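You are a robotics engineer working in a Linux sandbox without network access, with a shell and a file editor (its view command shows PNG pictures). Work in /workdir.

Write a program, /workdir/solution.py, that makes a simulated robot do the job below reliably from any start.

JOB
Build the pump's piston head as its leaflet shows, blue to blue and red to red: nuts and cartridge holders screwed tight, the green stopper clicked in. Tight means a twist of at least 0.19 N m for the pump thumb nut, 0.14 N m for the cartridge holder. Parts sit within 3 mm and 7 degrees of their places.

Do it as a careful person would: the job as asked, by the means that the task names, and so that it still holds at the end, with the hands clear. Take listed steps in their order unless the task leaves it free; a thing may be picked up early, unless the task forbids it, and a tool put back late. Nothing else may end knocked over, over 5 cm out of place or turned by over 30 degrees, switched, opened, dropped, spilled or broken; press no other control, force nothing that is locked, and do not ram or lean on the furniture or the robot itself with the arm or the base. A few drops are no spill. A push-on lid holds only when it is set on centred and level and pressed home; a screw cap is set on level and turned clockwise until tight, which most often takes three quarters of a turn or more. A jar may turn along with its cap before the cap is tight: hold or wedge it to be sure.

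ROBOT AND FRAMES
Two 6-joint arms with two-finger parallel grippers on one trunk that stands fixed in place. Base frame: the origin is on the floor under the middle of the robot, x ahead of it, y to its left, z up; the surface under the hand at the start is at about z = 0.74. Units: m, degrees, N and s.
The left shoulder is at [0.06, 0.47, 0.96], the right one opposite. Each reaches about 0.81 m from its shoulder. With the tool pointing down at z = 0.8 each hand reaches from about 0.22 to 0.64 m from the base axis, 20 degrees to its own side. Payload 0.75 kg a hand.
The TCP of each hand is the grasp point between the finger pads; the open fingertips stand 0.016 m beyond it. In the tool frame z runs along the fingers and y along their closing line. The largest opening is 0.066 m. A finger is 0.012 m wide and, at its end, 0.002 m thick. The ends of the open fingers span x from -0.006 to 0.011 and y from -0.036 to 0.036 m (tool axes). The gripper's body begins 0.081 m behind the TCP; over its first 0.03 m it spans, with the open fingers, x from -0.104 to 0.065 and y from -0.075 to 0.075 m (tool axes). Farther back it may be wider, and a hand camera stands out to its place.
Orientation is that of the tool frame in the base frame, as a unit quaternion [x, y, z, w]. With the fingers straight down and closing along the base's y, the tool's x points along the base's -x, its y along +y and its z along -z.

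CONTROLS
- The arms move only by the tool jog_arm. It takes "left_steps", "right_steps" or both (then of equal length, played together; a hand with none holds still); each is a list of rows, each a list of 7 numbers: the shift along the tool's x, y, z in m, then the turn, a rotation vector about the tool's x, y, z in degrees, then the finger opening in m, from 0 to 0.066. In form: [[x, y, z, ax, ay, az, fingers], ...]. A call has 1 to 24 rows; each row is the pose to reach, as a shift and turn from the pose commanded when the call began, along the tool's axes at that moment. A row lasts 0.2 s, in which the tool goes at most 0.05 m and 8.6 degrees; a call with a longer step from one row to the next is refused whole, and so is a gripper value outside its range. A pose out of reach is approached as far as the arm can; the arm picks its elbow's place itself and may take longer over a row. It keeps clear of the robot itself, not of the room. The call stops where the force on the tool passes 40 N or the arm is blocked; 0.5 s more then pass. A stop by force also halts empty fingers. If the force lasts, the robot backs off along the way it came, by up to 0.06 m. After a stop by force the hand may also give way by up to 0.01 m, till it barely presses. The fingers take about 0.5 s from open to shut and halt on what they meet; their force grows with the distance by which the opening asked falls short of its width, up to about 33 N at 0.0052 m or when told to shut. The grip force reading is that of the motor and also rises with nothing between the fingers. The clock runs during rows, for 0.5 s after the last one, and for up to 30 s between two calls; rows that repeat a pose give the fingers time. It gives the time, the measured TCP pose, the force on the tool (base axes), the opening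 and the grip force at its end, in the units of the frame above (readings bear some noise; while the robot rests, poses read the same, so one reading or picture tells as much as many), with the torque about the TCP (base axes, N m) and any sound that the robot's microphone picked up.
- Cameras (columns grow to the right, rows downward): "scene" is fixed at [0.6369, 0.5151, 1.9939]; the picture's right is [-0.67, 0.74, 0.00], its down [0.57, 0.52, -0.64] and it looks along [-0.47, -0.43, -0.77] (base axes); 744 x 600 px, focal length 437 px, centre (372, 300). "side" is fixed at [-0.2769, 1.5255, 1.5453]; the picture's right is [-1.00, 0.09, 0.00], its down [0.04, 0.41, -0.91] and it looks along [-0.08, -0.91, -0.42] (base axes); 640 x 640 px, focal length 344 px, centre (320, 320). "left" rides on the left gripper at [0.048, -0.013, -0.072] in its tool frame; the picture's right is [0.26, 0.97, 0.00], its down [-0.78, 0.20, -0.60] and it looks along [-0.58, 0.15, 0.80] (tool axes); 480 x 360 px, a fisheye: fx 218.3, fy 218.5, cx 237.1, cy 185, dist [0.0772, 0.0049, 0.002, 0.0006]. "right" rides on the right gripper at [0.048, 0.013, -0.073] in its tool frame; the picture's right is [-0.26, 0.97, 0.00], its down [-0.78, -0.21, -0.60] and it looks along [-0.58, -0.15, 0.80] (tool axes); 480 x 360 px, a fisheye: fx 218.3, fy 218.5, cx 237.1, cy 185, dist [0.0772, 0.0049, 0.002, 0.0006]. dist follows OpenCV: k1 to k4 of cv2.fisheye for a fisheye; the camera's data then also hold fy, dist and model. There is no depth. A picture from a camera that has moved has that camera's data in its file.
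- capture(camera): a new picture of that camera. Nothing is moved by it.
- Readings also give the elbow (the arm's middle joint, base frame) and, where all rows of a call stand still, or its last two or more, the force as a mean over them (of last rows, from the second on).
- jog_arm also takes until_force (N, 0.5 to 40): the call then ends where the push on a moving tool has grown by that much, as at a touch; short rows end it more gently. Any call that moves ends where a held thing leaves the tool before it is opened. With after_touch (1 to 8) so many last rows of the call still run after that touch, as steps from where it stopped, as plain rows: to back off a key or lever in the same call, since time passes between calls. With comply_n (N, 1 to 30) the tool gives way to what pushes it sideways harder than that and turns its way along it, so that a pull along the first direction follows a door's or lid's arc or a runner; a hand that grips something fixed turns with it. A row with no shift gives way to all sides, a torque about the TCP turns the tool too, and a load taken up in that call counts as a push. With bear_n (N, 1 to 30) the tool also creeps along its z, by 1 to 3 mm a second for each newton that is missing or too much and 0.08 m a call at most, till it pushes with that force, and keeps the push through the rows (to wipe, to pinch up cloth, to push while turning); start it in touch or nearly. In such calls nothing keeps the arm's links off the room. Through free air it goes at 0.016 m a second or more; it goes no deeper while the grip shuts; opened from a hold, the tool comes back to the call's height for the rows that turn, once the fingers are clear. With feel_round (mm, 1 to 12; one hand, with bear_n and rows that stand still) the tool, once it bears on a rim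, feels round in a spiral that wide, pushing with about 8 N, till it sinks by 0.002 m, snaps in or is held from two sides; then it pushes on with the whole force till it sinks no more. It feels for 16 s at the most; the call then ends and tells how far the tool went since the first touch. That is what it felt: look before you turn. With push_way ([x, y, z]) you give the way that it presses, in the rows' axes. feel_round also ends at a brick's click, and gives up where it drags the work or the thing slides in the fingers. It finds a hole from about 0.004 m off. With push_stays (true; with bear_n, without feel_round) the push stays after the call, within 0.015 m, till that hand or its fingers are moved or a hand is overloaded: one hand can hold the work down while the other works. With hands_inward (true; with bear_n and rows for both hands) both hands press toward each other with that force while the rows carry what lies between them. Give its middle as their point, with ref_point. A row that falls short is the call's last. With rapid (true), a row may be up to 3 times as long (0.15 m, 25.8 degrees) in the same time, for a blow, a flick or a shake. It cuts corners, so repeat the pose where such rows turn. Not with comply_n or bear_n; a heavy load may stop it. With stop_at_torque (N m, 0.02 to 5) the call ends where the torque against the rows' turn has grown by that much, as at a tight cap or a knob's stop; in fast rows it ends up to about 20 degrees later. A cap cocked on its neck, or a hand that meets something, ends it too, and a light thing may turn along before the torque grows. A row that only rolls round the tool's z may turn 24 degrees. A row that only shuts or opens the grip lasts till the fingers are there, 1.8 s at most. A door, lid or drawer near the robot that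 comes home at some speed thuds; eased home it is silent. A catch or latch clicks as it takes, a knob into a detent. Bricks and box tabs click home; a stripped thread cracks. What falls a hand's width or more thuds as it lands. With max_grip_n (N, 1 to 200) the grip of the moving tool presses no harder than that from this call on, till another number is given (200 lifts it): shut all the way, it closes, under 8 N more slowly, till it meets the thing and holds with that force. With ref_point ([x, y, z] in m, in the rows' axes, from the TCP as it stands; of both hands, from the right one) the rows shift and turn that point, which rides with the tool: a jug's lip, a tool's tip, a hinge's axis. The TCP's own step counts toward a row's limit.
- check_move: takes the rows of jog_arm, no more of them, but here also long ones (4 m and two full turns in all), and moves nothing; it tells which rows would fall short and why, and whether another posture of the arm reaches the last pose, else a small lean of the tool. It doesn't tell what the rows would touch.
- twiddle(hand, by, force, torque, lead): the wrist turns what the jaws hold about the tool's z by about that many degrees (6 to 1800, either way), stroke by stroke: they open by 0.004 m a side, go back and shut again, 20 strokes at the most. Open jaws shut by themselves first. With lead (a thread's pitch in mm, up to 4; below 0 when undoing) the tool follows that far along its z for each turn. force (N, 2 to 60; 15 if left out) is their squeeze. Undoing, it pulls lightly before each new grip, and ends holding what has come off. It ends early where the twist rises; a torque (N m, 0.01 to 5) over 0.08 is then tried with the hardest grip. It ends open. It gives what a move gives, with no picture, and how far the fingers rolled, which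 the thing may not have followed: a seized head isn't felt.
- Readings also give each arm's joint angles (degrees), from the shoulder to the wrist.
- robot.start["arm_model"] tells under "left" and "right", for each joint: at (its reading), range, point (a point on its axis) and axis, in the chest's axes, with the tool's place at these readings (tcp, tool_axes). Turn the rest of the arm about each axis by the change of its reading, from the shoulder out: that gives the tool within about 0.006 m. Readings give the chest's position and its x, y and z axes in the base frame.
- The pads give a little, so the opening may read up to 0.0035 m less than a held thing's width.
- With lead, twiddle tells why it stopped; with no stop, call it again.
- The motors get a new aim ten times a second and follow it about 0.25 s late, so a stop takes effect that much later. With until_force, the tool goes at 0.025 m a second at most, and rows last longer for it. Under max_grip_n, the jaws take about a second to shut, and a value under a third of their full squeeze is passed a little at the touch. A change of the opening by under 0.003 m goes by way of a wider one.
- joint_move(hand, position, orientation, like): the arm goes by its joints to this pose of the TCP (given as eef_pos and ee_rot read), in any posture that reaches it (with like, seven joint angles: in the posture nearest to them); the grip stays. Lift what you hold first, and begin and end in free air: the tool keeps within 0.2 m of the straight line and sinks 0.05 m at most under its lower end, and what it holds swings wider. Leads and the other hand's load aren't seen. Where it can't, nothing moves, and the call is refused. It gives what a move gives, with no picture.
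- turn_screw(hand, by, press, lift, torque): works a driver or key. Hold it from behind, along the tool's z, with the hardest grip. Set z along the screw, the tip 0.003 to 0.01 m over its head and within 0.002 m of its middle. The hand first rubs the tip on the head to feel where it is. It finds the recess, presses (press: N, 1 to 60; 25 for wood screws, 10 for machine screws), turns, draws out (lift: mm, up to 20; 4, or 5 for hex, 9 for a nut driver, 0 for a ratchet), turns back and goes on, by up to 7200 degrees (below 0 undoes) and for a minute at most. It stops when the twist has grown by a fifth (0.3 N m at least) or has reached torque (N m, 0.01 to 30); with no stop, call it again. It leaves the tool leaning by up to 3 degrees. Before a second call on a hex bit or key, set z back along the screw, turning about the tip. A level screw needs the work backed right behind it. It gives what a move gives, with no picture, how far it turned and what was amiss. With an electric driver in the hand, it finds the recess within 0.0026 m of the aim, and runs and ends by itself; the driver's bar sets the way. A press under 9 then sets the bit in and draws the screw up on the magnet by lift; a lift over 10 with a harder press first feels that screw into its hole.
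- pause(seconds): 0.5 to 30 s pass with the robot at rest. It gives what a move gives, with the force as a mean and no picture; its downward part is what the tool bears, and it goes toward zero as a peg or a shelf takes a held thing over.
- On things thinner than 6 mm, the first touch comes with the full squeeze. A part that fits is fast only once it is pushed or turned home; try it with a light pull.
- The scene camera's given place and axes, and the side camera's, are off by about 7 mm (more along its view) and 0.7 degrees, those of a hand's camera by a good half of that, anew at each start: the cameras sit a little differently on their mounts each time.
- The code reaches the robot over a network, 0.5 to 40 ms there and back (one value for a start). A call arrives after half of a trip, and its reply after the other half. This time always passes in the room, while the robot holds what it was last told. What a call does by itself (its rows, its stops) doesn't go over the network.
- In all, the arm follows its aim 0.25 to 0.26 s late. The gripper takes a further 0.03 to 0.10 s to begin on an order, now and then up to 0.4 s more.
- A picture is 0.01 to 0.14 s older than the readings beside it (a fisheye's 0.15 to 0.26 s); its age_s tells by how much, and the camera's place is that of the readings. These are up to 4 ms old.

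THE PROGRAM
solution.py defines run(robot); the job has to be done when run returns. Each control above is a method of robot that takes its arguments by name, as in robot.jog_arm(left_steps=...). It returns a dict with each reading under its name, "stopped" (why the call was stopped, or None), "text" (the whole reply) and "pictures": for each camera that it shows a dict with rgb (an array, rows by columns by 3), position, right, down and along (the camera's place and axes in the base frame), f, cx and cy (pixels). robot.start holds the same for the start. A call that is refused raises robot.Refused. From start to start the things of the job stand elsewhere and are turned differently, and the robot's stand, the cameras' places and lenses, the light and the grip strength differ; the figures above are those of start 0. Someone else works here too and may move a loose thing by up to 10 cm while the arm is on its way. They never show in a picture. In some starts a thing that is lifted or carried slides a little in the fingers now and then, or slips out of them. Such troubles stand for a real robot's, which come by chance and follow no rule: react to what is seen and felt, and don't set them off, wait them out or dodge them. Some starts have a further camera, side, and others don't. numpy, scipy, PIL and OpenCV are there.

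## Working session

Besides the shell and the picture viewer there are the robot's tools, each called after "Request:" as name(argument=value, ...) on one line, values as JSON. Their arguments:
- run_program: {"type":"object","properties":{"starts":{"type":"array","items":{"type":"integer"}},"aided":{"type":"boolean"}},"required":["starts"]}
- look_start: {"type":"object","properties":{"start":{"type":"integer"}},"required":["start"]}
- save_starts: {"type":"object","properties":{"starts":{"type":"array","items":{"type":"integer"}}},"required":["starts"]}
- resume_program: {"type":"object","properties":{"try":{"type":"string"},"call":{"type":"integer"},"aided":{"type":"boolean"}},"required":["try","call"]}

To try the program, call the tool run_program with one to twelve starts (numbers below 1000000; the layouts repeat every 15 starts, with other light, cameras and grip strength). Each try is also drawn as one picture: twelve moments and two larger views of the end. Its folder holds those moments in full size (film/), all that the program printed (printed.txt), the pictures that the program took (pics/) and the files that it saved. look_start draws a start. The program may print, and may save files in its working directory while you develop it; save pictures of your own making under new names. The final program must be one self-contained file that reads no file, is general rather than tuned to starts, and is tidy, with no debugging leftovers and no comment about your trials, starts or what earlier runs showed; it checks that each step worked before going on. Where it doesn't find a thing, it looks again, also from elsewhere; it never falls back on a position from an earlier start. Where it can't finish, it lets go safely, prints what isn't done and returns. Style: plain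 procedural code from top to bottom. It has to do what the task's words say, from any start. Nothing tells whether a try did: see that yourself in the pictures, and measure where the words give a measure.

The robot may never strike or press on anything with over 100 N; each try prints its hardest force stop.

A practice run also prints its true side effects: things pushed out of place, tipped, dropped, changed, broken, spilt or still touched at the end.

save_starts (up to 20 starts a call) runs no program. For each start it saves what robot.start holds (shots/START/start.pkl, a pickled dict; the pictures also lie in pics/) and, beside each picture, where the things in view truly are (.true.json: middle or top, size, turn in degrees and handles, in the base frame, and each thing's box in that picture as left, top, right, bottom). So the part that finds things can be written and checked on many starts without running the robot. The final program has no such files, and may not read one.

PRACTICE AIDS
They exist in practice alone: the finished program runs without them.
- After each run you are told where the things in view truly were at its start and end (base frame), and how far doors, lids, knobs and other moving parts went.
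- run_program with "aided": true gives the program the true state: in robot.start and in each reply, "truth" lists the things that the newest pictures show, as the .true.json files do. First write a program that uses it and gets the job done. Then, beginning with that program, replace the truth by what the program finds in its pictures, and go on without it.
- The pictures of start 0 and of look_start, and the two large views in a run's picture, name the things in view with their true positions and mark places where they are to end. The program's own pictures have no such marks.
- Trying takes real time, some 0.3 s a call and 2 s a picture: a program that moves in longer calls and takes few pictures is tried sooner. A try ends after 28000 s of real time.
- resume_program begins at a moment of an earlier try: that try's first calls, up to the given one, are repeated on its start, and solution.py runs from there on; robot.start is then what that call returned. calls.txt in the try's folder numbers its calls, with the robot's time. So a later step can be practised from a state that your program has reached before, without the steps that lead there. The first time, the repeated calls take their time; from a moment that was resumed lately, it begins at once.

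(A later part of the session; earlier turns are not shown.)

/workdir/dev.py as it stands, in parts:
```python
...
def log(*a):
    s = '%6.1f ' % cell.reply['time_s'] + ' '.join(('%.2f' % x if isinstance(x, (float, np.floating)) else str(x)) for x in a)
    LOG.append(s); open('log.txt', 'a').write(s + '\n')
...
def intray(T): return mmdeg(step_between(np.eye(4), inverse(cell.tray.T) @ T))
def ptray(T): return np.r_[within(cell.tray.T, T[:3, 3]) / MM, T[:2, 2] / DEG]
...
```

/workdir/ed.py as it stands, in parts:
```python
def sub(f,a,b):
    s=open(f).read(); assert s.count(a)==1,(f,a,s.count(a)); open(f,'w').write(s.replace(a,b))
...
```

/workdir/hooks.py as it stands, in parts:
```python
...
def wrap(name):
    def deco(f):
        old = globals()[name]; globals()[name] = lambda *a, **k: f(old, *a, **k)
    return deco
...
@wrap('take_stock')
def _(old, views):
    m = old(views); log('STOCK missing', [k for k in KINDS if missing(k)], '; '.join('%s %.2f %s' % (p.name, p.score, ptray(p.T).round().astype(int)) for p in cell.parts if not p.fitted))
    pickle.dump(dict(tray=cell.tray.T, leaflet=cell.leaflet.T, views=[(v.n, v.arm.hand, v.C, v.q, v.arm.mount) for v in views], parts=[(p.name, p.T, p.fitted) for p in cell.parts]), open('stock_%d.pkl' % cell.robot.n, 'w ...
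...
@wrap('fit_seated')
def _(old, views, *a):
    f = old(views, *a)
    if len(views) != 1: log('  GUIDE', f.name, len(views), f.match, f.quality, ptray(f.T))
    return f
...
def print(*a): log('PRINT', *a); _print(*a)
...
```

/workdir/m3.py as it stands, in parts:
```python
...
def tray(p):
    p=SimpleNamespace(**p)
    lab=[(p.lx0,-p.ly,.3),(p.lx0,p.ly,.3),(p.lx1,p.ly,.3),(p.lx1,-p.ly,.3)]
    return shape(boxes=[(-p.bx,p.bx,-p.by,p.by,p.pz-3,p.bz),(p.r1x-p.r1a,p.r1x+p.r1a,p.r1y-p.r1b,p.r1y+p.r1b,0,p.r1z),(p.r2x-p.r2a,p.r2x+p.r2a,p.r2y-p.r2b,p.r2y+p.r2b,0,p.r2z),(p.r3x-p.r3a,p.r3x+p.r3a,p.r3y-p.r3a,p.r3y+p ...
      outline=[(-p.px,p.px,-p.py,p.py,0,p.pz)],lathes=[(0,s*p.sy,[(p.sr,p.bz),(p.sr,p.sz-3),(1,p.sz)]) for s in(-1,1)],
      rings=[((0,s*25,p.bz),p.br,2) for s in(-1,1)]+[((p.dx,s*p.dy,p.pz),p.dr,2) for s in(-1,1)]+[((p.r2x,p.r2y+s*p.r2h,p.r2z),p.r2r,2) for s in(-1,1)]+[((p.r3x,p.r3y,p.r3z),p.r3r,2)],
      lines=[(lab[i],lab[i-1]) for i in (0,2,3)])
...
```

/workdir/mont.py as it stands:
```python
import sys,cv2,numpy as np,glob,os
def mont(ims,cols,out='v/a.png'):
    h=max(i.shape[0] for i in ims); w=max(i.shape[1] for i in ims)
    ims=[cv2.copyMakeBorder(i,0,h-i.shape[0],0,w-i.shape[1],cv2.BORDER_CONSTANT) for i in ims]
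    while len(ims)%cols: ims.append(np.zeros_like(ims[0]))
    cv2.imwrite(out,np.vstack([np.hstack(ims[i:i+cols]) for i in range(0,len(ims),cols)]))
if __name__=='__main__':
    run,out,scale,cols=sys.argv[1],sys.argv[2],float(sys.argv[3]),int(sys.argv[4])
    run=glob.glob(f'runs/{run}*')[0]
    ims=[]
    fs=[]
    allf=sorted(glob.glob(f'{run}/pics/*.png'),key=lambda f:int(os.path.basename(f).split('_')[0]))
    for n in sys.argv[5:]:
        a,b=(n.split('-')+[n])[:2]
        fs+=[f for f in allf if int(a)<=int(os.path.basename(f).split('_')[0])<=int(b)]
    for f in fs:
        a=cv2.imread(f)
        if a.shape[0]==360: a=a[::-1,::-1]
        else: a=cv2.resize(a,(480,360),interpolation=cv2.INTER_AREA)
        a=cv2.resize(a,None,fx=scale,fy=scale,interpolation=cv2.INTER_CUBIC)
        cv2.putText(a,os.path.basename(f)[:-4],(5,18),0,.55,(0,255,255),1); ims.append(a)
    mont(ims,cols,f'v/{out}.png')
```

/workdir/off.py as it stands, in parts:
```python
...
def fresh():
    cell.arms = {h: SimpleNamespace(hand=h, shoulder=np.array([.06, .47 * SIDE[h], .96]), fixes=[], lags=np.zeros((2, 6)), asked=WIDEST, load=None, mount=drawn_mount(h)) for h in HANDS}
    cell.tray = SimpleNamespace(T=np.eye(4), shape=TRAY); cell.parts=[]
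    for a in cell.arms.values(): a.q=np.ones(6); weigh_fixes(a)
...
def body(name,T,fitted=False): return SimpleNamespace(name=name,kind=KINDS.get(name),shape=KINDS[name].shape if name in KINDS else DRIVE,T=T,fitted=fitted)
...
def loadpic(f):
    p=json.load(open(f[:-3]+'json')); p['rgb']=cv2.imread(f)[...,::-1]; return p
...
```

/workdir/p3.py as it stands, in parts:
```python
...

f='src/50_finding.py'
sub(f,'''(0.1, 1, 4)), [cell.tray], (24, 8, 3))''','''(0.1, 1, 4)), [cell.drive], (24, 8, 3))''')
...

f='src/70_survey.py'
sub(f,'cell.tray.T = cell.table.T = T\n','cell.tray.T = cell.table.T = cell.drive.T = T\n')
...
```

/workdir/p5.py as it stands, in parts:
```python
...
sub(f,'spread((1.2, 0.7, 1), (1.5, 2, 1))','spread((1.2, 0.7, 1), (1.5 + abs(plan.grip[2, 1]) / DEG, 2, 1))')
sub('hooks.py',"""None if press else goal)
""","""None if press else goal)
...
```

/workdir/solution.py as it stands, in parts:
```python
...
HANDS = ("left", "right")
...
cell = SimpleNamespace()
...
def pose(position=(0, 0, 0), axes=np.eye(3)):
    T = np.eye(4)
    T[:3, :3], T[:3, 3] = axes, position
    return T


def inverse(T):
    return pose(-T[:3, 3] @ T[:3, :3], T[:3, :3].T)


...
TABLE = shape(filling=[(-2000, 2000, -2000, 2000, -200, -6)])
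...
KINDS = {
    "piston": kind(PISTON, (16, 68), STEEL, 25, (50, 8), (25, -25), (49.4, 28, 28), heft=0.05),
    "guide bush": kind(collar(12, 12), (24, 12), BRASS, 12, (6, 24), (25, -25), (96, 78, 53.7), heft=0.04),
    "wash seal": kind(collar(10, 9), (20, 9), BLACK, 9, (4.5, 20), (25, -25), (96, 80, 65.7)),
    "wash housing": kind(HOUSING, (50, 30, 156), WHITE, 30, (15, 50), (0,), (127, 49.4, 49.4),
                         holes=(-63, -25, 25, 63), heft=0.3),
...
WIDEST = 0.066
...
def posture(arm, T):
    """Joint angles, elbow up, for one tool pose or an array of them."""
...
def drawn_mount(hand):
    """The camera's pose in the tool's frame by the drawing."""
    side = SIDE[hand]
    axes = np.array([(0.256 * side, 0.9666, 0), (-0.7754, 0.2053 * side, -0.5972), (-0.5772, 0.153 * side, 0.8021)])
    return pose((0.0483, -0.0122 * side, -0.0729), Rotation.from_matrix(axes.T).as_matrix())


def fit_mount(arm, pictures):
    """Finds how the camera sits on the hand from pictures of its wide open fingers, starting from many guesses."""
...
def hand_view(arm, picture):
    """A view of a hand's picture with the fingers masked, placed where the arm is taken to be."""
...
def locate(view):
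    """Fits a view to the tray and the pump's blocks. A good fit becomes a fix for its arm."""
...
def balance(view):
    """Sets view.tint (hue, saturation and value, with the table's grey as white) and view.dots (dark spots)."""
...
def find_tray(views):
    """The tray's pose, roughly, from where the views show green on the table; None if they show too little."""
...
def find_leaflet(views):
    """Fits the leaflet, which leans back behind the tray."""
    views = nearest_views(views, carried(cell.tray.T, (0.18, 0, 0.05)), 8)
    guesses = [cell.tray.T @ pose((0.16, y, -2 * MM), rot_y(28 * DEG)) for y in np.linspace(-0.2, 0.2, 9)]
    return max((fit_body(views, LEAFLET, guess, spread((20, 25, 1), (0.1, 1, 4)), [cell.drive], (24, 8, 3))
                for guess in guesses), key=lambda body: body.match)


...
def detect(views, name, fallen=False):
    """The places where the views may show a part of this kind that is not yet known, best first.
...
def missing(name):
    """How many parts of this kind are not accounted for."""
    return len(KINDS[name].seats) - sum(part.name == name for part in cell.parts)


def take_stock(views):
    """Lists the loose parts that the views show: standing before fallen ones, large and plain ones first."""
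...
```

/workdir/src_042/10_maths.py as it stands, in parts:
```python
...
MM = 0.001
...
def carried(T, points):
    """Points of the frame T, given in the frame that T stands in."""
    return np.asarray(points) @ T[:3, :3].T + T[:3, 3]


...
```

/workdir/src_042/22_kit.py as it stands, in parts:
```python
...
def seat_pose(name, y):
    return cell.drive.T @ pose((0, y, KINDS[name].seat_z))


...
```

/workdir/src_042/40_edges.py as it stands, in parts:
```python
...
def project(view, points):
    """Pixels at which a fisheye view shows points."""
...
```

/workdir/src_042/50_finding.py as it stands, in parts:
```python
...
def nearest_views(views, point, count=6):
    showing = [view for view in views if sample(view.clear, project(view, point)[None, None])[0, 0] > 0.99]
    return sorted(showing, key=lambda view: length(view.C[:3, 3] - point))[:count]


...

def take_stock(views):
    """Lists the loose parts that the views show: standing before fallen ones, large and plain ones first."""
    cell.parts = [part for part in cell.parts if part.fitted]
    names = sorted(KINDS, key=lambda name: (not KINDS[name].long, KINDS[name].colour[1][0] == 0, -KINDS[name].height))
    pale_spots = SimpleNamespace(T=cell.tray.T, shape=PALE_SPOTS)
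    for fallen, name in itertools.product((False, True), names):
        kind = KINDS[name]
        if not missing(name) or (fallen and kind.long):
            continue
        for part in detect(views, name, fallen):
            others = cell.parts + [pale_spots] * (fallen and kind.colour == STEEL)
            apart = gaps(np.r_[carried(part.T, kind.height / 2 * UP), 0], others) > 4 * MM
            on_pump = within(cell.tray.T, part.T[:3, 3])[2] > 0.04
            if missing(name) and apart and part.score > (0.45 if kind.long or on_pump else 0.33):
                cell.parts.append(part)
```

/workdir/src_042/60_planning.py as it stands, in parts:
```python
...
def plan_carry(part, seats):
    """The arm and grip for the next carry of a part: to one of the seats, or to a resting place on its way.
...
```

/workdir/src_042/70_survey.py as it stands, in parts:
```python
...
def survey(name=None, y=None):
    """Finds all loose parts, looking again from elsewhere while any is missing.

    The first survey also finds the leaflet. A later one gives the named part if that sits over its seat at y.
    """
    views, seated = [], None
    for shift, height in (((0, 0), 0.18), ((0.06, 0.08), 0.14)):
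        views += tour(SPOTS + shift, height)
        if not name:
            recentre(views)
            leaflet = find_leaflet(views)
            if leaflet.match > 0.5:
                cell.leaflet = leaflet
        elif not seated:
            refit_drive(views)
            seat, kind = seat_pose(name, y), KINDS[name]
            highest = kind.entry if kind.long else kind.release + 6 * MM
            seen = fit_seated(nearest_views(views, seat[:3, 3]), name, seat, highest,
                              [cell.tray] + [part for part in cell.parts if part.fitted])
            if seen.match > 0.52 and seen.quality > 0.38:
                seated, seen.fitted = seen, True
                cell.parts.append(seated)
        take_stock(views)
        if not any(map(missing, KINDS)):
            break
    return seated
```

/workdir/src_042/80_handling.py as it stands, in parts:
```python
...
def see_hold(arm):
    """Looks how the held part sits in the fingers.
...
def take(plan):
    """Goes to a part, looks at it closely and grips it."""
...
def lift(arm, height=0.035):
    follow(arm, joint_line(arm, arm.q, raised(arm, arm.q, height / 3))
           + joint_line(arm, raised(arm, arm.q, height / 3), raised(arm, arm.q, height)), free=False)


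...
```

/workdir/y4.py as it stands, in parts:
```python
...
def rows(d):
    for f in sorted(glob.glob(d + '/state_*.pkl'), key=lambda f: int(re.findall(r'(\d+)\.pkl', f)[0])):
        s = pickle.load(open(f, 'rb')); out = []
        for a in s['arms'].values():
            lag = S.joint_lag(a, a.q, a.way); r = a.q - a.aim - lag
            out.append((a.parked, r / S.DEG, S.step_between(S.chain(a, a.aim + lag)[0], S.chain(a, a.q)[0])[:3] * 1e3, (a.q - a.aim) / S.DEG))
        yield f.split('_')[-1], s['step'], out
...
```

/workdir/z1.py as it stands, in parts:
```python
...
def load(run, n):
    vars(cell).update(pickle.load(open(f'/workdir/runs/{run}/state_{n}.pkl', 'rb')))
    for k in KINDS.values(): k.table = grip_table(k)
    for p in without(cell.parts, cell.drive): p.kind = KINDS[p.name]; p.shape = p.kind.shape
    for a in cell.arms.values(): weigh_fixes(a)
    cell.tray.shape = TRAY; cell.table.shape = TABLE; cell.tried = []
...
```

```bash
cd /workdir && cp solution.py sol_043.py && ls runs/043_start231/pics/*.png | sed 's/.*\///' | sort -n | head -48 | tr '\n' ' '; cat runs/043_start231/pics/000_left.json | head -c 700; cat > y15.py <<'E'
from off import *
def pic_view(f):
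    p = loadpic(f); hand = 'left' if 'left' in os.path.basename(f) else 'right'; a = cell.arms[hand]
    C = pose(p['position'], Rotation.from_matrix(np.array([p['right'], p['down'], p['along']]).T).as_matrix())
    a.q = posture(a, C @ inverse(GIVEN[hand])); a.opening = WIDEST
    return a, p
def first_survey(run, count=36):
    global GIVEN
    fs = sorted(glob.glob(f'runs/{run}/pics/*.png'), key=lambda f: int(os.path.basename(f).split('_')[0]))
    start = {h: loadpic(f'runs/{run}/pics/000_{h}.png') for h in HANDS}; fs = [f for f in fs if not os.path.basename(f).startswith('000')]
    fresh(); GIVEN = {h: drawn_mount(h) for h in HANDS}; views = []
    cell.drive = body('drive block', np.eye(4), True); cell.parts = [cell.drive]; cell.table = SimpleNamespace(T=np.eye(4), shape=TABLE)
    for f in fs[:2]:
        a, p = pic_view(f); fit_mount(a, [start[a.hand], p]); views.append(hand_view(a, p))
    cell.tray.T = cell.drive.T = cell.table.T = find_tray(views); views = []
    for f in fs[2:2 + count]:
        v = hand_view(*pic_view(f)); locate(v); balance(v); v.raw = loadpic(f)['rgb']; v.n = os.path.basename(f); views.append(v)
    cell.leaflet = find_leaflet(views)
    return views
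if __name__ == '__main__':
    run = sys.argv[1]; views = first_survey(run, int(sys.argv[2])); print('located', sum(v.located for v in views), 'leaflet', cell.leaflet.match, intray(cell.leaflet.T))
    take_stock(views); print([k for k in KINDS if missing(k)])
    for p in cell.parts[1:]: print(p.name, round(p.score, 2), ptray(p.T).round())
    for name in KINDS:
        if missing(name):
            for p in detect(views, name): print('  cand', name, '%.2f m %.2f c %.2f' % (p.score, p.match, p.colouring), ptray(p.T).round())
    pickle.dump((vars(cell), views), open(f'/tmp/{run}.pkl', 'wb'))
E
(python3 y15.py 043_start231 35 > /tmp/a.txt 2>&1 & python3 y15.py 043_start227 35 > /tmp/b.txt 2>&1; wait); cat /tmp/a.txt /tmp/b.txt
```

```text
000_left.png 000_right.png 000_scene.png 000_side.png 002_left.png 005_right.png 009_left.png 011_left.png 014_left.png 016_left.png 018_left.png 021_left.png 023_left.png 025_left.png 028_left.png 032_right.png 034_right.png 036_right.png 039_right.png 041_right.png 043_right.png 046_right.png 048_right.png 050_right.png 054_left.png 056_left.png 059_left.png 061_left.png 063_left.png 066_left.png 068_left.png 070_left.png 073_left.png 077_right.png 079_right.png 081_right.png 084_right.png 086_right.png 088_right.png 091_right.png 093_right.png 095_right.png 100_left.png 106_left.png 108_left.png 118_left.png 123_right.png 129_right.png {"position": [0.2993, 0.0555, 1.0449], "right": [-0.2553, 0.9667, 0.0152], "down": [0.7807, 0.1969, 0.5931], "along": [0.5704, 0.1631, -0.805], "f": 218.3, "cx": 237.1, "cy": 185.0, "fy": 218.5, "dist": [0.0772, 0.0049, 0.002, 0.0006], "model": "fisheye", "age_s": 0.189}located 35 leaflet 0.847912 [128.24  51.95  -1.15  -0.11  28.55   0.45]
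['cartridge holder']
pump head 0.68 [  26. -210.    0.   -0.   -0.]
wash housing 0.59 [ 34. 225.   1.  -0.   0.]
stopper 0.63 [ -97. -399.   -6.   -0.    0.]
inlet cartridge 0.66 [-248.   63.   -6.   -0.   -0.]
outlet cartridge 0.53 [-161.  -83.   -0.    0.   -0.]
thumb nut 0.76 [-192.  -32.   -0.    0.    0.]
thumb nut 0.76 [-176. -176.   -0.   -0.    0.]
guide bush 0.65 [-85. 428.  -6.   0.   0.]
guide bush 0.61 [-190.  140.   -0.   -0.   -0.]
piston seal 0.72 [-93.  -2.  -0.  -0.   0.]
piston seal 0.71 [-150.   85.   -0.   -0.    0.]
piston 0.59 [-65. 300.   0.   0.   0.]
piston 0.53 [-65. 250.   0.   0.   0.]
cartridge holder 0.64 [-113. -201.   -0.   -0.   -0.]
wash seal 0.71 [-59. 201.  -0.   0.   0.]
wash seal 0.7 [-81. 146.  -0.   0.   0.]
  cand cartridge holder 0.31 m 0.51 c 0.78 [ 142. -265.   -6.   -0.   -0.]
  cand cartridge holder 0.07 m 0.13 c 0.85 [-246. -129.   -6.    0.   -0.]
  cand cartridge holder 0.07 m 0.14 c 0.89 [-246.  272.   -6.    0.    0.]
  cand cartridge holder 0.06 m 0.10 c 0.95 [-246.  569.   -6.    0.   -0.]
  cand cartridge holder 0.06 m 0.10 c 1.00 [-246.  353.   -6.    0.    0.]
located 35 leaflet 0.7271979 [133.19  71.59  -0.89  -0.2   29.14   0.6 ]
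[]
pump head 0.6 [  27. -272.    0.   -0.    0.]
wash housing 0.79 [ 22. 236.   1.  -1.  -0.]
stopper 0.56 [ -21. -150.   -0.   -0.    0.]
inlet cartridge 0.6 [ -56. -398.   -6.   -0.   -0.]
outlet cartridge 0.53 [ -81. -325.   -1.   -0.   -0.]
thumb nut 0.72 [-195. -108.   -0.   -0.    0.]
thumb nut 0.7 [-152.  214.   -0.    0.    0.]
guide bush 0.67 [-242.  140.   -6.    0.    0.]
guide bush 0.61 [-154.  278.   -0.    0.    0.]
piston seal 0.67 [-247.  -92.   -6.    0.    0.]
piston seal 0.57 [-243.  265.   -6.   -0.    0.]
piston 0.52 [-65. 250.   0.  -0.   0.]
piston 0.5 [-65. 300.   0.  -0.   0.]
cartridge holder 0.66 [-139.  -46.   -0.   -0.    0.]
cartridge holder 0.63 [-146. -223.   -0.    0.   -0.]
wash seal 0.56 [-224.  189.   -6.   -0.    0.]
wash seal 0.48 [ 83. 246.   0.   0.   0.]
```

```bash
cd /workdir && ls runs/043_start227/pics/*.png | sed 's/.*\///;s/.png//;s/left/L/;s/right/R/' | sort -n | tr '\n' ' '; cat > y16.py <<'E'
from off import *
d, views = pickle.load(open(f'/tmp/{sys.argv[1]}.pkl', 'rb')); vars(cell).update(d); rows = []
for a in sys.argv[2:]:
    P = carried(cell.tray.T, np.array(eval(a)) * MM); tiles = []
    for v in nearest_views(views, P, 8):
        c = project(v, P); im = cv2.getRectSubPix(np.ascontiguousarray(v.raw[..., ::-1]), (70, 70), tuple(map(float, c)))
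        im = cv2.resize(im, None, fx=3, fy=3, interpolation=cv2.INTER_CUBIC)[::-1, ::-1].copy(); cv2.putText(im, v.n[:5], (3, 15), 0, .5, (0, 255, 255)); tiles.append(im)
    rows.append(np.hstack(tiles))
cv2.imwrite('v/%s.png' % sys.argv[1][-3:], np.vstack(rows))
E
python3 y16.py 043_start231 "(142,-265,14)"; python3 y16.py 043_start227 "(-195,-108,8)" "(-152,214,8)"; python3 -c "
import cv2,numpy as np
cv2.imwrite('v/a.png',np.vstack([cv2.imread('v/231.png'),cv2.imread('v/227.png')]))"
```

```text
000_L 000_R 000_scene 000_side 002_L 005_R 009_L 011_L 014_L 016_L 018_L 021_L 023_L 025_L 028_L 032_R 034_R 036_R 039_R 041_R 043_R 046_R 048_R 050_R 054_L 056_L 059_L 061_L 063_L 066_L 068_L 070_L 073_L 077_R 079_R 081_R 083_R 086_R 088_R 090_R 092_R 095_R 100_L 107_L 109_L 120_L 124_L 129_L 132_L 140_L 144_L 149_L 151_L 163_L 167_L 173_L 175_L 184_L 187_L 194_L 196_L 204_L 207_L 213_L 215_L 222_L 225_L 233_R 235_R 249_L 254_L 260_L 262_L 271_L 274_L 282_L 284_L 293_L 298_R 303_R 305_R 316_R 320_L 327_R 329_R 340_L 345_L 350_L 352_L 358_L 361_L 365_L 367_L 408_L 429_L 431_L 433_L 435_L 437_L 439_L 441_L 443_L 445_L 449_R 451_R 453_R 455_R 457_R 459_R 461_R 463_R 465_R 469_L 475_L 478_L 486_L 489_L 492_L 494_L 552_L 573_R 578_R 580_R 586_R 590_L 596_L 598_L 608_L 612_R 618_R 620_R 627_R 631_L 636_L 638_L 647_L 650_L 655_L 657_L 660_L 666_L 671_L 679_L 682_L 685_L 687_L 712_L 731_L 736_L 738_L 740_L 746_L 752_L 755_L 757_L 759_L 795_L 813_L 818_L 821_L 830_L Traceback (most recent call last):
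  File "/workdir/y16.py", line 9, in <module>
    cv2.imwrite('v/%s.png' % sys.argv[1][-3:], np.vstack(rows))
                                               ~~~~~~~~~^^^^^^
    return _nx.concatenate(arrs, 0, dtype=dtype, casting=casting)
           ~~~~~~~~~~~~~~~^^^^^^^^^^^^^^^^^^^^^^^^^^^^^^^^^^^^^^^
ValueError: all the input array dimensions except for the concatenation axis must match exactly, but along dimension 1, the array at index 0 has size 1470 and the array at index 1 has size 1680
[ WARN:0@0.015] global loadsave.cpp:275 findDecoder imread_('v/227.png'): can't open/read file: check file path/integrity
Traceback (most recent call last):
  File "<string>", line 3, in <module>
    cv2.imwrite('v/a.png',np.vstack([cv2.imread('v/231.png'),cv2.imread('v/227.png')]))
                          ~~~~~~~~~^^^^^^^^^^^^^^^^^^^^^^^^^^^^^^^^^^^^^^^^^^^^^^^^^^^
ValueError: all the input arrays must have same number of dimensions, but the array at index 0 has 3 dimension(s) and the array at index 1 has 2 dimension(s)
```

View /workdir/v/a.png

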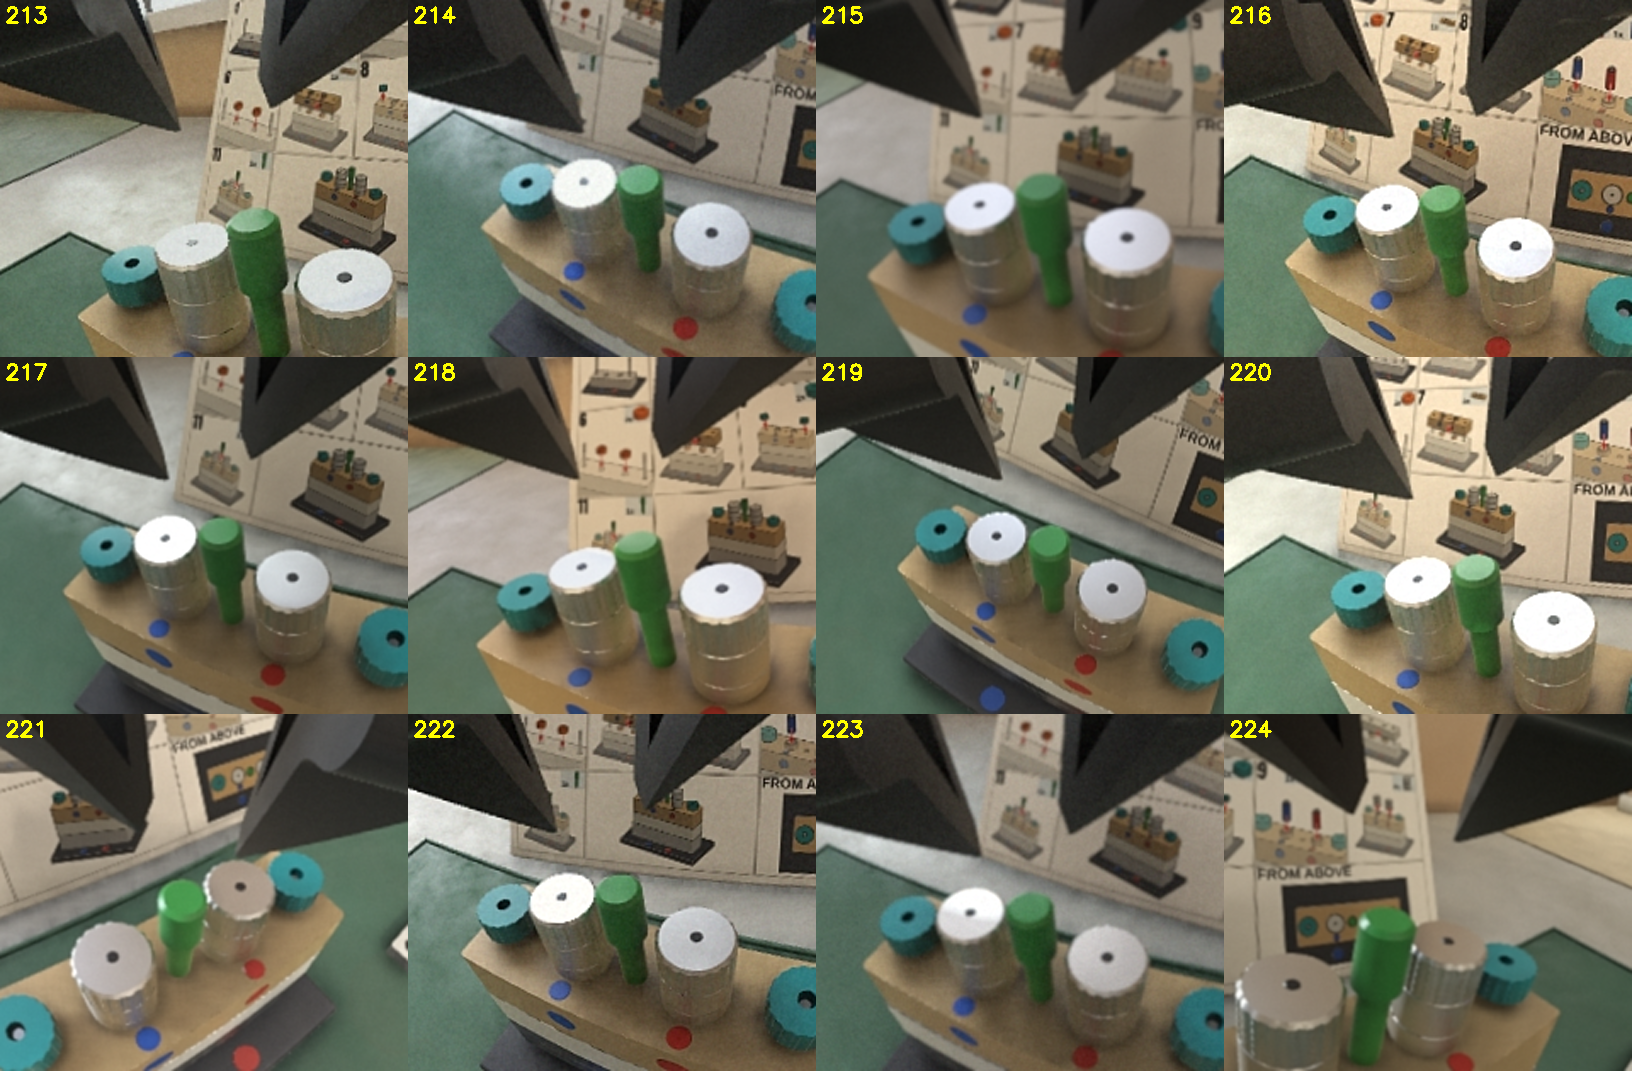

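```bash
cd /workdir && sed -i 's/nearest_views(views, P, 8)/nearest_views(views, P, 7)/' y16.py; (python3 y15.py 043_start227 18 > /tmp/a.txt 2>&1 & (sleep 5; python3 y15.py 043_start227 36 > /tmp/b.txt 2>&1); wait); paste -d'|' /tmp/a.txt /tmp/b.txt | cut -c1-200; python3 y16.py 043_start231 "(142,-265,14)"; python3 y16.py 043_start227 "(-195,-108,8)" "(-152,214,8)"; python3 -c "
import cv2,numpy as np
cv2.imwrite('v/a.png',np.vstack([cv2.imread('v/231.png'),cv2.imread('v/227.png')]))"; grep -h "STOCK" runs/0{28,30,34,40,42}_*/log.txt | python3 -c "
import sys,re,collections,numpy as np
S=collections.defaultdict(list)
for l in sys.stdin:
    if 'missing []' not in l: print(l[:70])
    for n,s in re.findall(r'([a-z ]+) (\d\.\d\d) \[',l.split(']',1)[1]): S[n.strip()].append(float(s))
for k in S: print(k,len(S[k]),sorted(S[k])[:10])" | uniq -f1
```

```text
located 18 leaflet 0.6793542 [133.14  71.38  -1.24  -0.28  29.08   0.7 ]|located 36 leaflet 0.717472 [132.77  71.25  -0.38  -0.15  29.46   0.62]
[]|[]
pump head 0.72 [  27. -272.   -0.   -0.    0.]|pump head 0.56 [  27. -272.    0.   -0.    0.]
wash housing 0.84 [ 22. 236.   0.  -1.  -0.]|wash housing 0.79 [ 22. 236.   1.  -1.  -0.]
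stopper 0.58 [ -21. -150.    0.    0.    0.]|stopper 0.56 [ -21. -150.   -0.   -0.    0.]
inlet cartridge 0.67 [ -56. -397.   -6.   -0.    0.]|inlet cartridge 0.6 [ -56. -398.   -6.   -0.   -0.]
outlet cartridge 0.58 [ -81. -324.   -0.   -0.    0.]|outlet cartridge 0.53 [ -81. -325.   -1.   -0.   -0.]
thumb nut 0.71 [-195. -108.   -0.   -0.    0.]|thumb nut 0.72 [-195. -108.   -0.   -0.    0.]
thumb nut 0.63 [-152.  214.    0.    0.    0.]|thumb nut 0.7 [-152.  214.   -0.    0.    0.]
guide bush 0.66 [-242.  140.   -6.    0.    0.]|guide bush 0.67 [-242.  140.   -6.    0.    0.]
guide bush 0.46 [-154.  278.    0.    0.   -0.]|guide bush 0.61 [-154.  278.   -0.    0.    0.]
piston seal 0.69 [-247.  -92.   -6.    0.    0.]|piston seal 0.67 [-247.  -92.   -6.    0.    0.]
piston seal 0.58 [-243.  265.   -6.   -0.    0.]|piston seal 0.57 [-243.  265.   -6.   -0.    0.]
piston 0.51 [-65. 250.   0.  -0.   0.]|piston 0.52 [-65. 250.   0.  -0.   0.]
piston 0.5 [-65. 300.   0.  -0.   0.]|piston 0.5 [-65. 300.   0.  -0.   0.]
cartridge holder 0.68 [-139.  -46.   -0.    0.    0.]|cartridge holder 0.66 [-139.  -46.   -0.   -0.    0.]
cartridge holder 0.68 [-146. -223.   -0.    0.   -0.]|cartridge holder 0.63 [-146. -223.   -0.    0.   -0.]
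wash seal 0.54 [-224.  189.   -6.   -0.    0.]|wash seal 0.56 [-224.  189.   -6.   -0.    0.]
wash seal 0.45 [ 84. 246.   0.   0.   0.]|wash seal 0.48 [ 83. 246.   0.   0.   0.]
  51.2 STOCK missing ['cartridge holder'] pump head 0.72 [  26 -210   
 104.2 STOCK missing ['cartridge holder'] pump head 0.67 [  26 -210   
 229.6 STOCK missing ['cartridge holder'] pump head 0.72 [  26 -210   
 283.5 STOCK missing ['cartridge holder'] pump head 0.68 [  26 -210   
 422.2 STOCK missing ['cartridge holder'] pump head 0.72 [  26 -210   
 474.2 STOCK missing ['cartridge holder'] pump head 0.68 [  26 -210   
 567.1 STOCK missing ['cartridge holder'] pump head 0.71 [  26 -210   
 620.3 STOCK missing ['cartridge holder'] pump head 0.68 [  26 -210   
1546.9 STOCK missing ['cartridge holder'] stopper 0.65 [ -98 -400   -6
 863.0 STOCK missing ['wash housing'] pump head 0.73 [  73 -214    0  
 914.1 STOCK missing ['wash housing'] pump head 0.60 [  72 -214    0  
 969.0 STOCK missing ['wash housing'] pump head 0.75 [  73 -214    0  
1020.8 STOCK missing ['wash housing'] pump head 0.58 [  72 -214    1  
 752.4 STOCK missing ['thumb nut'] stopper 0.68 [-110  -37    0    0  
 799.8 STOCK missing ['thumb nut'] stopper 0.61 [-110  -37    0    0  
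 851.1 STOCK missing ['thumb nut'] stopper 0.67 [-110  -37    0    0  
 898.4 STOCK missing ['thumb nut'] stopper 0.61 [-110  -37    0    0  
 950.6 STOCK missing ['thumb nut'] stopper 0.67 [-110  -37    0    0  
 998.6 STOCK missing ['thumb nut'] stopper 0.61 [-110  -37    0    0  
1052.3 STOCK missing ['thumb nut'] stopper 0.67 [-110  -37    0    0  
1100.8 STOCK missing ['thumb nut'] stopper 0.60 [-110  -37    0    0  
1154.5 STOCK missing ['thumb nut'] stopper 0.67 [-110  -37    0    0  
1203.5 STOCK missing ['thumb nut'] stopper 0.61 [-110  -37    0    0  
1257.0 STOCK missing ['thumb nut'] stopper 0.67 [-110  -37    0    0  
1306.6 STOCK missing ['thumb nut'] stopper 0.61 [-110  -37    0    0  
1359.9 STOCK missing ['thumb nut'] stopper 0.67 [-110  -37    0    0  
1409.5 STOCK missing ['thumb nut'] stopper 0.61 [-110  -37    0    0  
 423.0 STOCK missing ['piston seal'] pump head 0.73 [  35 -225    0   
 475.0 STOCK missing ['piston seal'] pump head 0.69 [  35 -225    0   
 530.9 STOCK missing ['piston seal'] pump head 0.73 [  35 -225    0   
 583.2 STOCK missing ['piston seal'] pump head 0.69 [  35 -225    0   
 639.6 STOCK missing ['piston seal'] pump head 0.74 [  36 -225    0   
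 691.6 STOCK missing ['piston seal'] pump head 0.68 [  35 -225    0   
 748.0 STOCK missing ['piston seal'] pump head 0.72 [  36 -225    0   
 799.2 STOCK missing ['piston seal'] pump head 0.69 [  35 -225    0   
 854.5 STOCK missing ['piston seal'] pump head 0.73 [  36 -225    0   
 905.7 STOCK missing ['piston seal'] pump head 0.67 [  35 -225    0   
 962.7 STOCK missing ['piston seal'] pump head 0.73 [  35 -225    0   
1015.5 STOCK missing ['piston seal'] pump head 0.68 [  35 -225    0   
1071.7 STOCK missing ['piston seal'] pump head 0.73 [  36 -225    0   
1124.0 STOCK missing ['piston seal'] pump head 0.66 [  35 -225    0   
pump head 107 [0.58, 0.6, 0.65, 0.65, 0.66, 0.66, 0.66, 0.67, 0.67, 0.67]
wash housing 86 [0.64, 0.64, 0.64, 0.64, 0.67, 0.69, 0.69, 0.7, 0.7, 0.7]
stopper 144 [0.45, 0.46, 0.48, 0.49, 0.5, 0.5, 0.5, 0.51, 0.51, 0.51]
inlet cartridge 130 [0.44, 0.45, 0.48, 0.49, 0.5, 0.52, 0.52, 0.52, 0.53, 0.53]
outlet cartridge 130 [0.47, 0.51, 0.54, 0.54, 0.54, 0.54, 0.54, 0.54, 0.55, 0.55]
thumb nut 221 [0.57, 0.61, 0.61, 0.62, 0.63, 0.63, 0.63, 0.63, 0.63, 0.63]
guide bush 142 [0.42, 0.49, 0.49, 0.52, 0.53, 0.56, 0.56, 0.57, 0.57, 0.58]
piston seal 183 [0.48, 0.52, 0.54, 0.54, 0.55, 0.55, 0.56, 0.58, 0.58, 0.58]
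piston 122 [0.45, 0.47, 0.47, 0.48, 0.48, 0.48, 0.48, 0.48, 0.48, 0.48]
cartridge holder 265 [0.35, 0.37, 0.37, 0.37, 0.38, 0.38, 0.39, 0.4, 0.41, 0.41]
wash seal 149 [0.4, 0.42, 0.42, 0.44, 0.45, 0.45, 0.46, 0.48, 0.48, 0.48]
```

View /workdir/v/a.png

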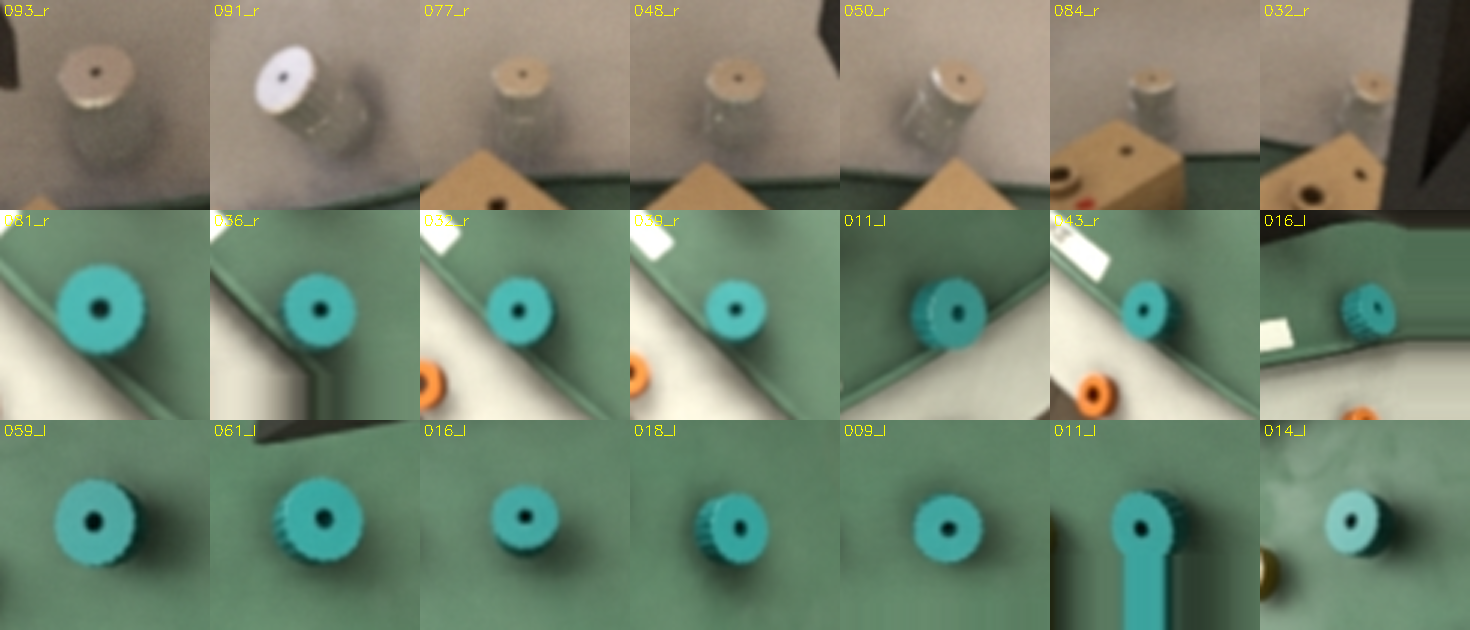

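```bash
cd /workdir && python3 - <<'E'
from ed import *
sub('src/50_finding.py', '''def take_stock(views):
    """Lists the loose parts that the views show: standing before fallen ones, large and plain ones first."""
''', '''def take_stock(views, lenient):
    """Lists the loose parts that the views show: standing before fallen ones, large and plain ones first.

    If lenient, those that show only faintly come last.
    """
''')
sub('src/50_finding.py', '''    for fallen, name in itertools.product((False, True), names):
''', '''    rounds = [(False, 0.33), (True, 0.33)] + [(False, 0.2), (True, 0.27)] * lenient
    for (fallen, least), name in itertools.product(rounds, names):
''')
sub('src/50_finding.py', 'on_pump else 0.33)', 'on_pump else least)')
sub('src/70_survey.py', 'for shift, height in (((0, 0), 0.18), ((0.06, 0.08), 0.14)):', 'for shift, height, lenient in (((0, 0), 0.18, False), ((0.06, 0.08), 0.14, True)):')
sub('src/70_survey.py', 'take_stock(views)', 'take_stock(views, lenient)')
sub('hooks.py', '''def _(old, views):
    m = old(views); log('STOCK''', '''def _(old, views, *a):
    m = old(views, *a); log('STOCK''')
E
cat > r.py <<'E'
@wrap('detect')
def _(old, views, name, fallen=False):
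    f = old(views, name, fallen)
    if name in ('thumb nut', 'cartridge holder'): log('DETECT', name, fallen, ' | '.join('%.2f m%.2f c%.2f %s' % (p.score, p.match, p.colouring, ptray(p.T).round()) for p in f))
    return f
def fit(name, y):
    if name == 'stopper':
        part = min((p for p in cell.parts if p.name == 'cartridge holder'), key=lambda p: p.score)
        if part.score < 0.45:
            plan = plan_carry(part, [seat_pose(part.name, -0.025)]); take(plan); lift(plan.arm); see_hold(plan.arm)
E
python3 build.py dev.py hooks.py r.py
```

```text
2001 lines
```

Request:
run_program(starts=[227,231])

```text
start 227: the program ran to its end; ended at 110 s after 80 calls; force stops 0; side effects: none; picture: runs/044_start227/film.png
truly, at the start (base frame, m): pump piston middle [0.49, 0.4, 0.78], turned -90.0 degrees; guide bush middle [0.401, 0.378, 0.752], turned 53.0 degrees; wash seal middle [0.331, 0.289, 0.744], turned 12.0 degrees; piston seal middle [0.308, 0.008, 0.744], turned 41.0 degrees; pump piston middle [0.49, 0.35, 0.78], turned -90.0 degrees; guide bush middle [0.313, 0.24, 0.746], turned -9.0 degrees; wash seal middle [0.639, 0.346, 0.75], turned -137.0 degrees; piston seal middle [0.313, 0.364, 0.744], turned 170.0 degrees; wash housing middle [0.577, 0.336, 0.761], turned 89.0 degrees; pump head middle [0.582, -0.172, 0.767], turned -137.0 degrees; inlet check cartridge middle [0.499, -0.298, 0.756], turned -47.0 degrees; outlet check cartridge middle [0.474, -0.226, 0.762], turned -146.0 degrees; pump thumb nut middle [0.403, 0.314, 0.754], turned 125.0 degrees; cartridge holder middle [0.409, -0.124, 0.765], turned -15.0 degrees; pump thumb nut middle [0.36, -0.008, 0.754], turned 169.0 degrees; cartridge holder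 middle [0.416, 0.054, 0.765], turned 149.0 degrees
truly, at the end (base frame, m): pump piston middle [0.49, 0.4, 0.78], turned -90.0 degrees; guide bush middle [0.401, 0.378, 0.752], turned 53.0 degrees; wash seal middle [0.331, 0.289, 0.744], turned 12.0 degrees; piston seal middle [0.308, 0.008, 0.744], turned 41.0 degrees; pump piston middle [0.49, 0.35, 0.78], turned -90.0 degrees; guide bush middle [0.313, 0.24, 0.746], turned -9.0 degrees; wash seal middle [0.639, 0.346, 0.75], turned -137.0 degrees; piston seal middle [0.313, 0.364, 0.744], turned 170.0 degrees; wash housing middle [0.577, 0.336, 0.761], turned 89.0 degrees; pump head middle [0.582, -0.172, 0.767], turned -137.0 degrees; inlet check cartridge middle [0.499, -0.298, 0.756], turned -47.0 degrees; outlet check cartridge middle [0.474, -0.226, 0.762], turned -146.0 degrees; pump thumb nut middle [0.403, 0.314, 0.754], turned 125.0 degrees; cartridge holder middle [0.409, -0.124, 0.765], turned -15.0 degrees; pump thumb nut middle [0.36, -0.008, 0.754], turned 169.0 degrees; cartridge holder middle [0.416, 0.054, 0.765], turned 149.0 degrees
CRASH ne 2001, in fit
    plan = plan_carry(part, [seat_pose(part.name, -0.025)]); take(plan); lift(plan.arm); see_hold(plan.arm)
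  File "solution.py", line 1228, in plan_carry
    for tried in cell.tried:
                 ^^^^^^^^^^
AttributeError: 'types.SimpleNamespace' object has no attribute 'tried'

start 231: the program ran to its end; ended at 106 s after 80 calls; force stops 0; side effects: none; picture: runs/044_start231/film.png
truly, at the start (base frame, m): pump piston middle [0.54, 0.2, 0.78], turned -90.0 degrees; guide bush middle [0.415, 0.04, 0.752], turned 42.0 degrees; wash seal middle [0.546, 0.101, 0.75], turned 148.0 degrees; piston seal middle [0.455, -0.015, 0.75], turned -102.0 degrees; pump piston middle [0.54, 0.15, 0.78], turned -90.0 degrees; guide bush middle [0.521, 0.327, 0.746], turned 159.0 degrees; wash seal middle [0.524, 0.046, 0.75], turned 115.0 degrees; piston seal middle [0.512, -0.102, 0.75], turned -150.0 degrees; wash housing middle [0.64, 0.125, 0.761], turned -90.0 degrees; pump head middle [0.631, -0.31, 0.767], turned -47.0 degrees; inlet check cartridge middle [0.357, -0.036, 0.756], turned 102.0 degrees; outlet check cartridge middle [0.444, -0.183, 0.762], turned -25.0 degrees; pump thumb nut middle [0.429, -0.276, 0.754], turned 153.0 degrees; cartridge holder middle [0.747, -0.365, 0.759], turned 155.0 degrees; pump thumb nut middle [0.413, -0.132, 0.754], turned -113.0 degrees; cartridge holder middle [0.492, -0.301, 0.765], turned 59.0 degrees
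truly, at the end (base frame, m): pump piston middle [0.54, 0.2, 0.78], turned -90.0 degrees; guide bush middle [0.415, 0.04, 0.752], turned 42.0 degrees; pump piston middle [0.54, 0.15, 0.78], turned -90.0 degrees; guide bush middle [0.521, 0.327, 0.746], turned 159.0 degrees; piston seal middle [0.512, -0.102, 0.75], turned -150.0 degrees; wash housing middle [0.64, 0.125, 0.761], turned -90.0 degrees; pump head middle [0.631, -0.31, 0.767], turned -47.0 degrees; pump thumb nut middle [0.429, -0.276, 0.754], turned 153.0 degrees; cartridge holder middle [0.747, -0.365, 0.759], turned 155.0 degrees; pump thumb nut middle [0.413, -0.132, 0.754], turned -113.0 degrees; cartridge holder middle [0.492, -0.301, 0.765], turned 59.0 degrees; purge stopper middle [0.508, -0.5, 0.77], turned -120.0 degrees; pump drive block middle [0.605, -0.1, 0.809], turned -90.0 degrees; pump kit tray middle [0.555, -0.1, 0.752], turned -90.0 degrees; piston head leaflet middle [0.828, -0.047, 0.873], turned -90.0 degrees
CRASH ne 2001, in fit
    plan = plan_carry(part, [seat_pose(part.name, -0.025)]); take(plan); lift(plan.arm); see_hold(plan.arm)
  File "solution.py", line 1228, in plan_carry
    for tried in cell.tried:
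                 ^^^^^^^^^^
AttributeError: 'types.SimpleNamespace' object has no attribute 'tried'
```

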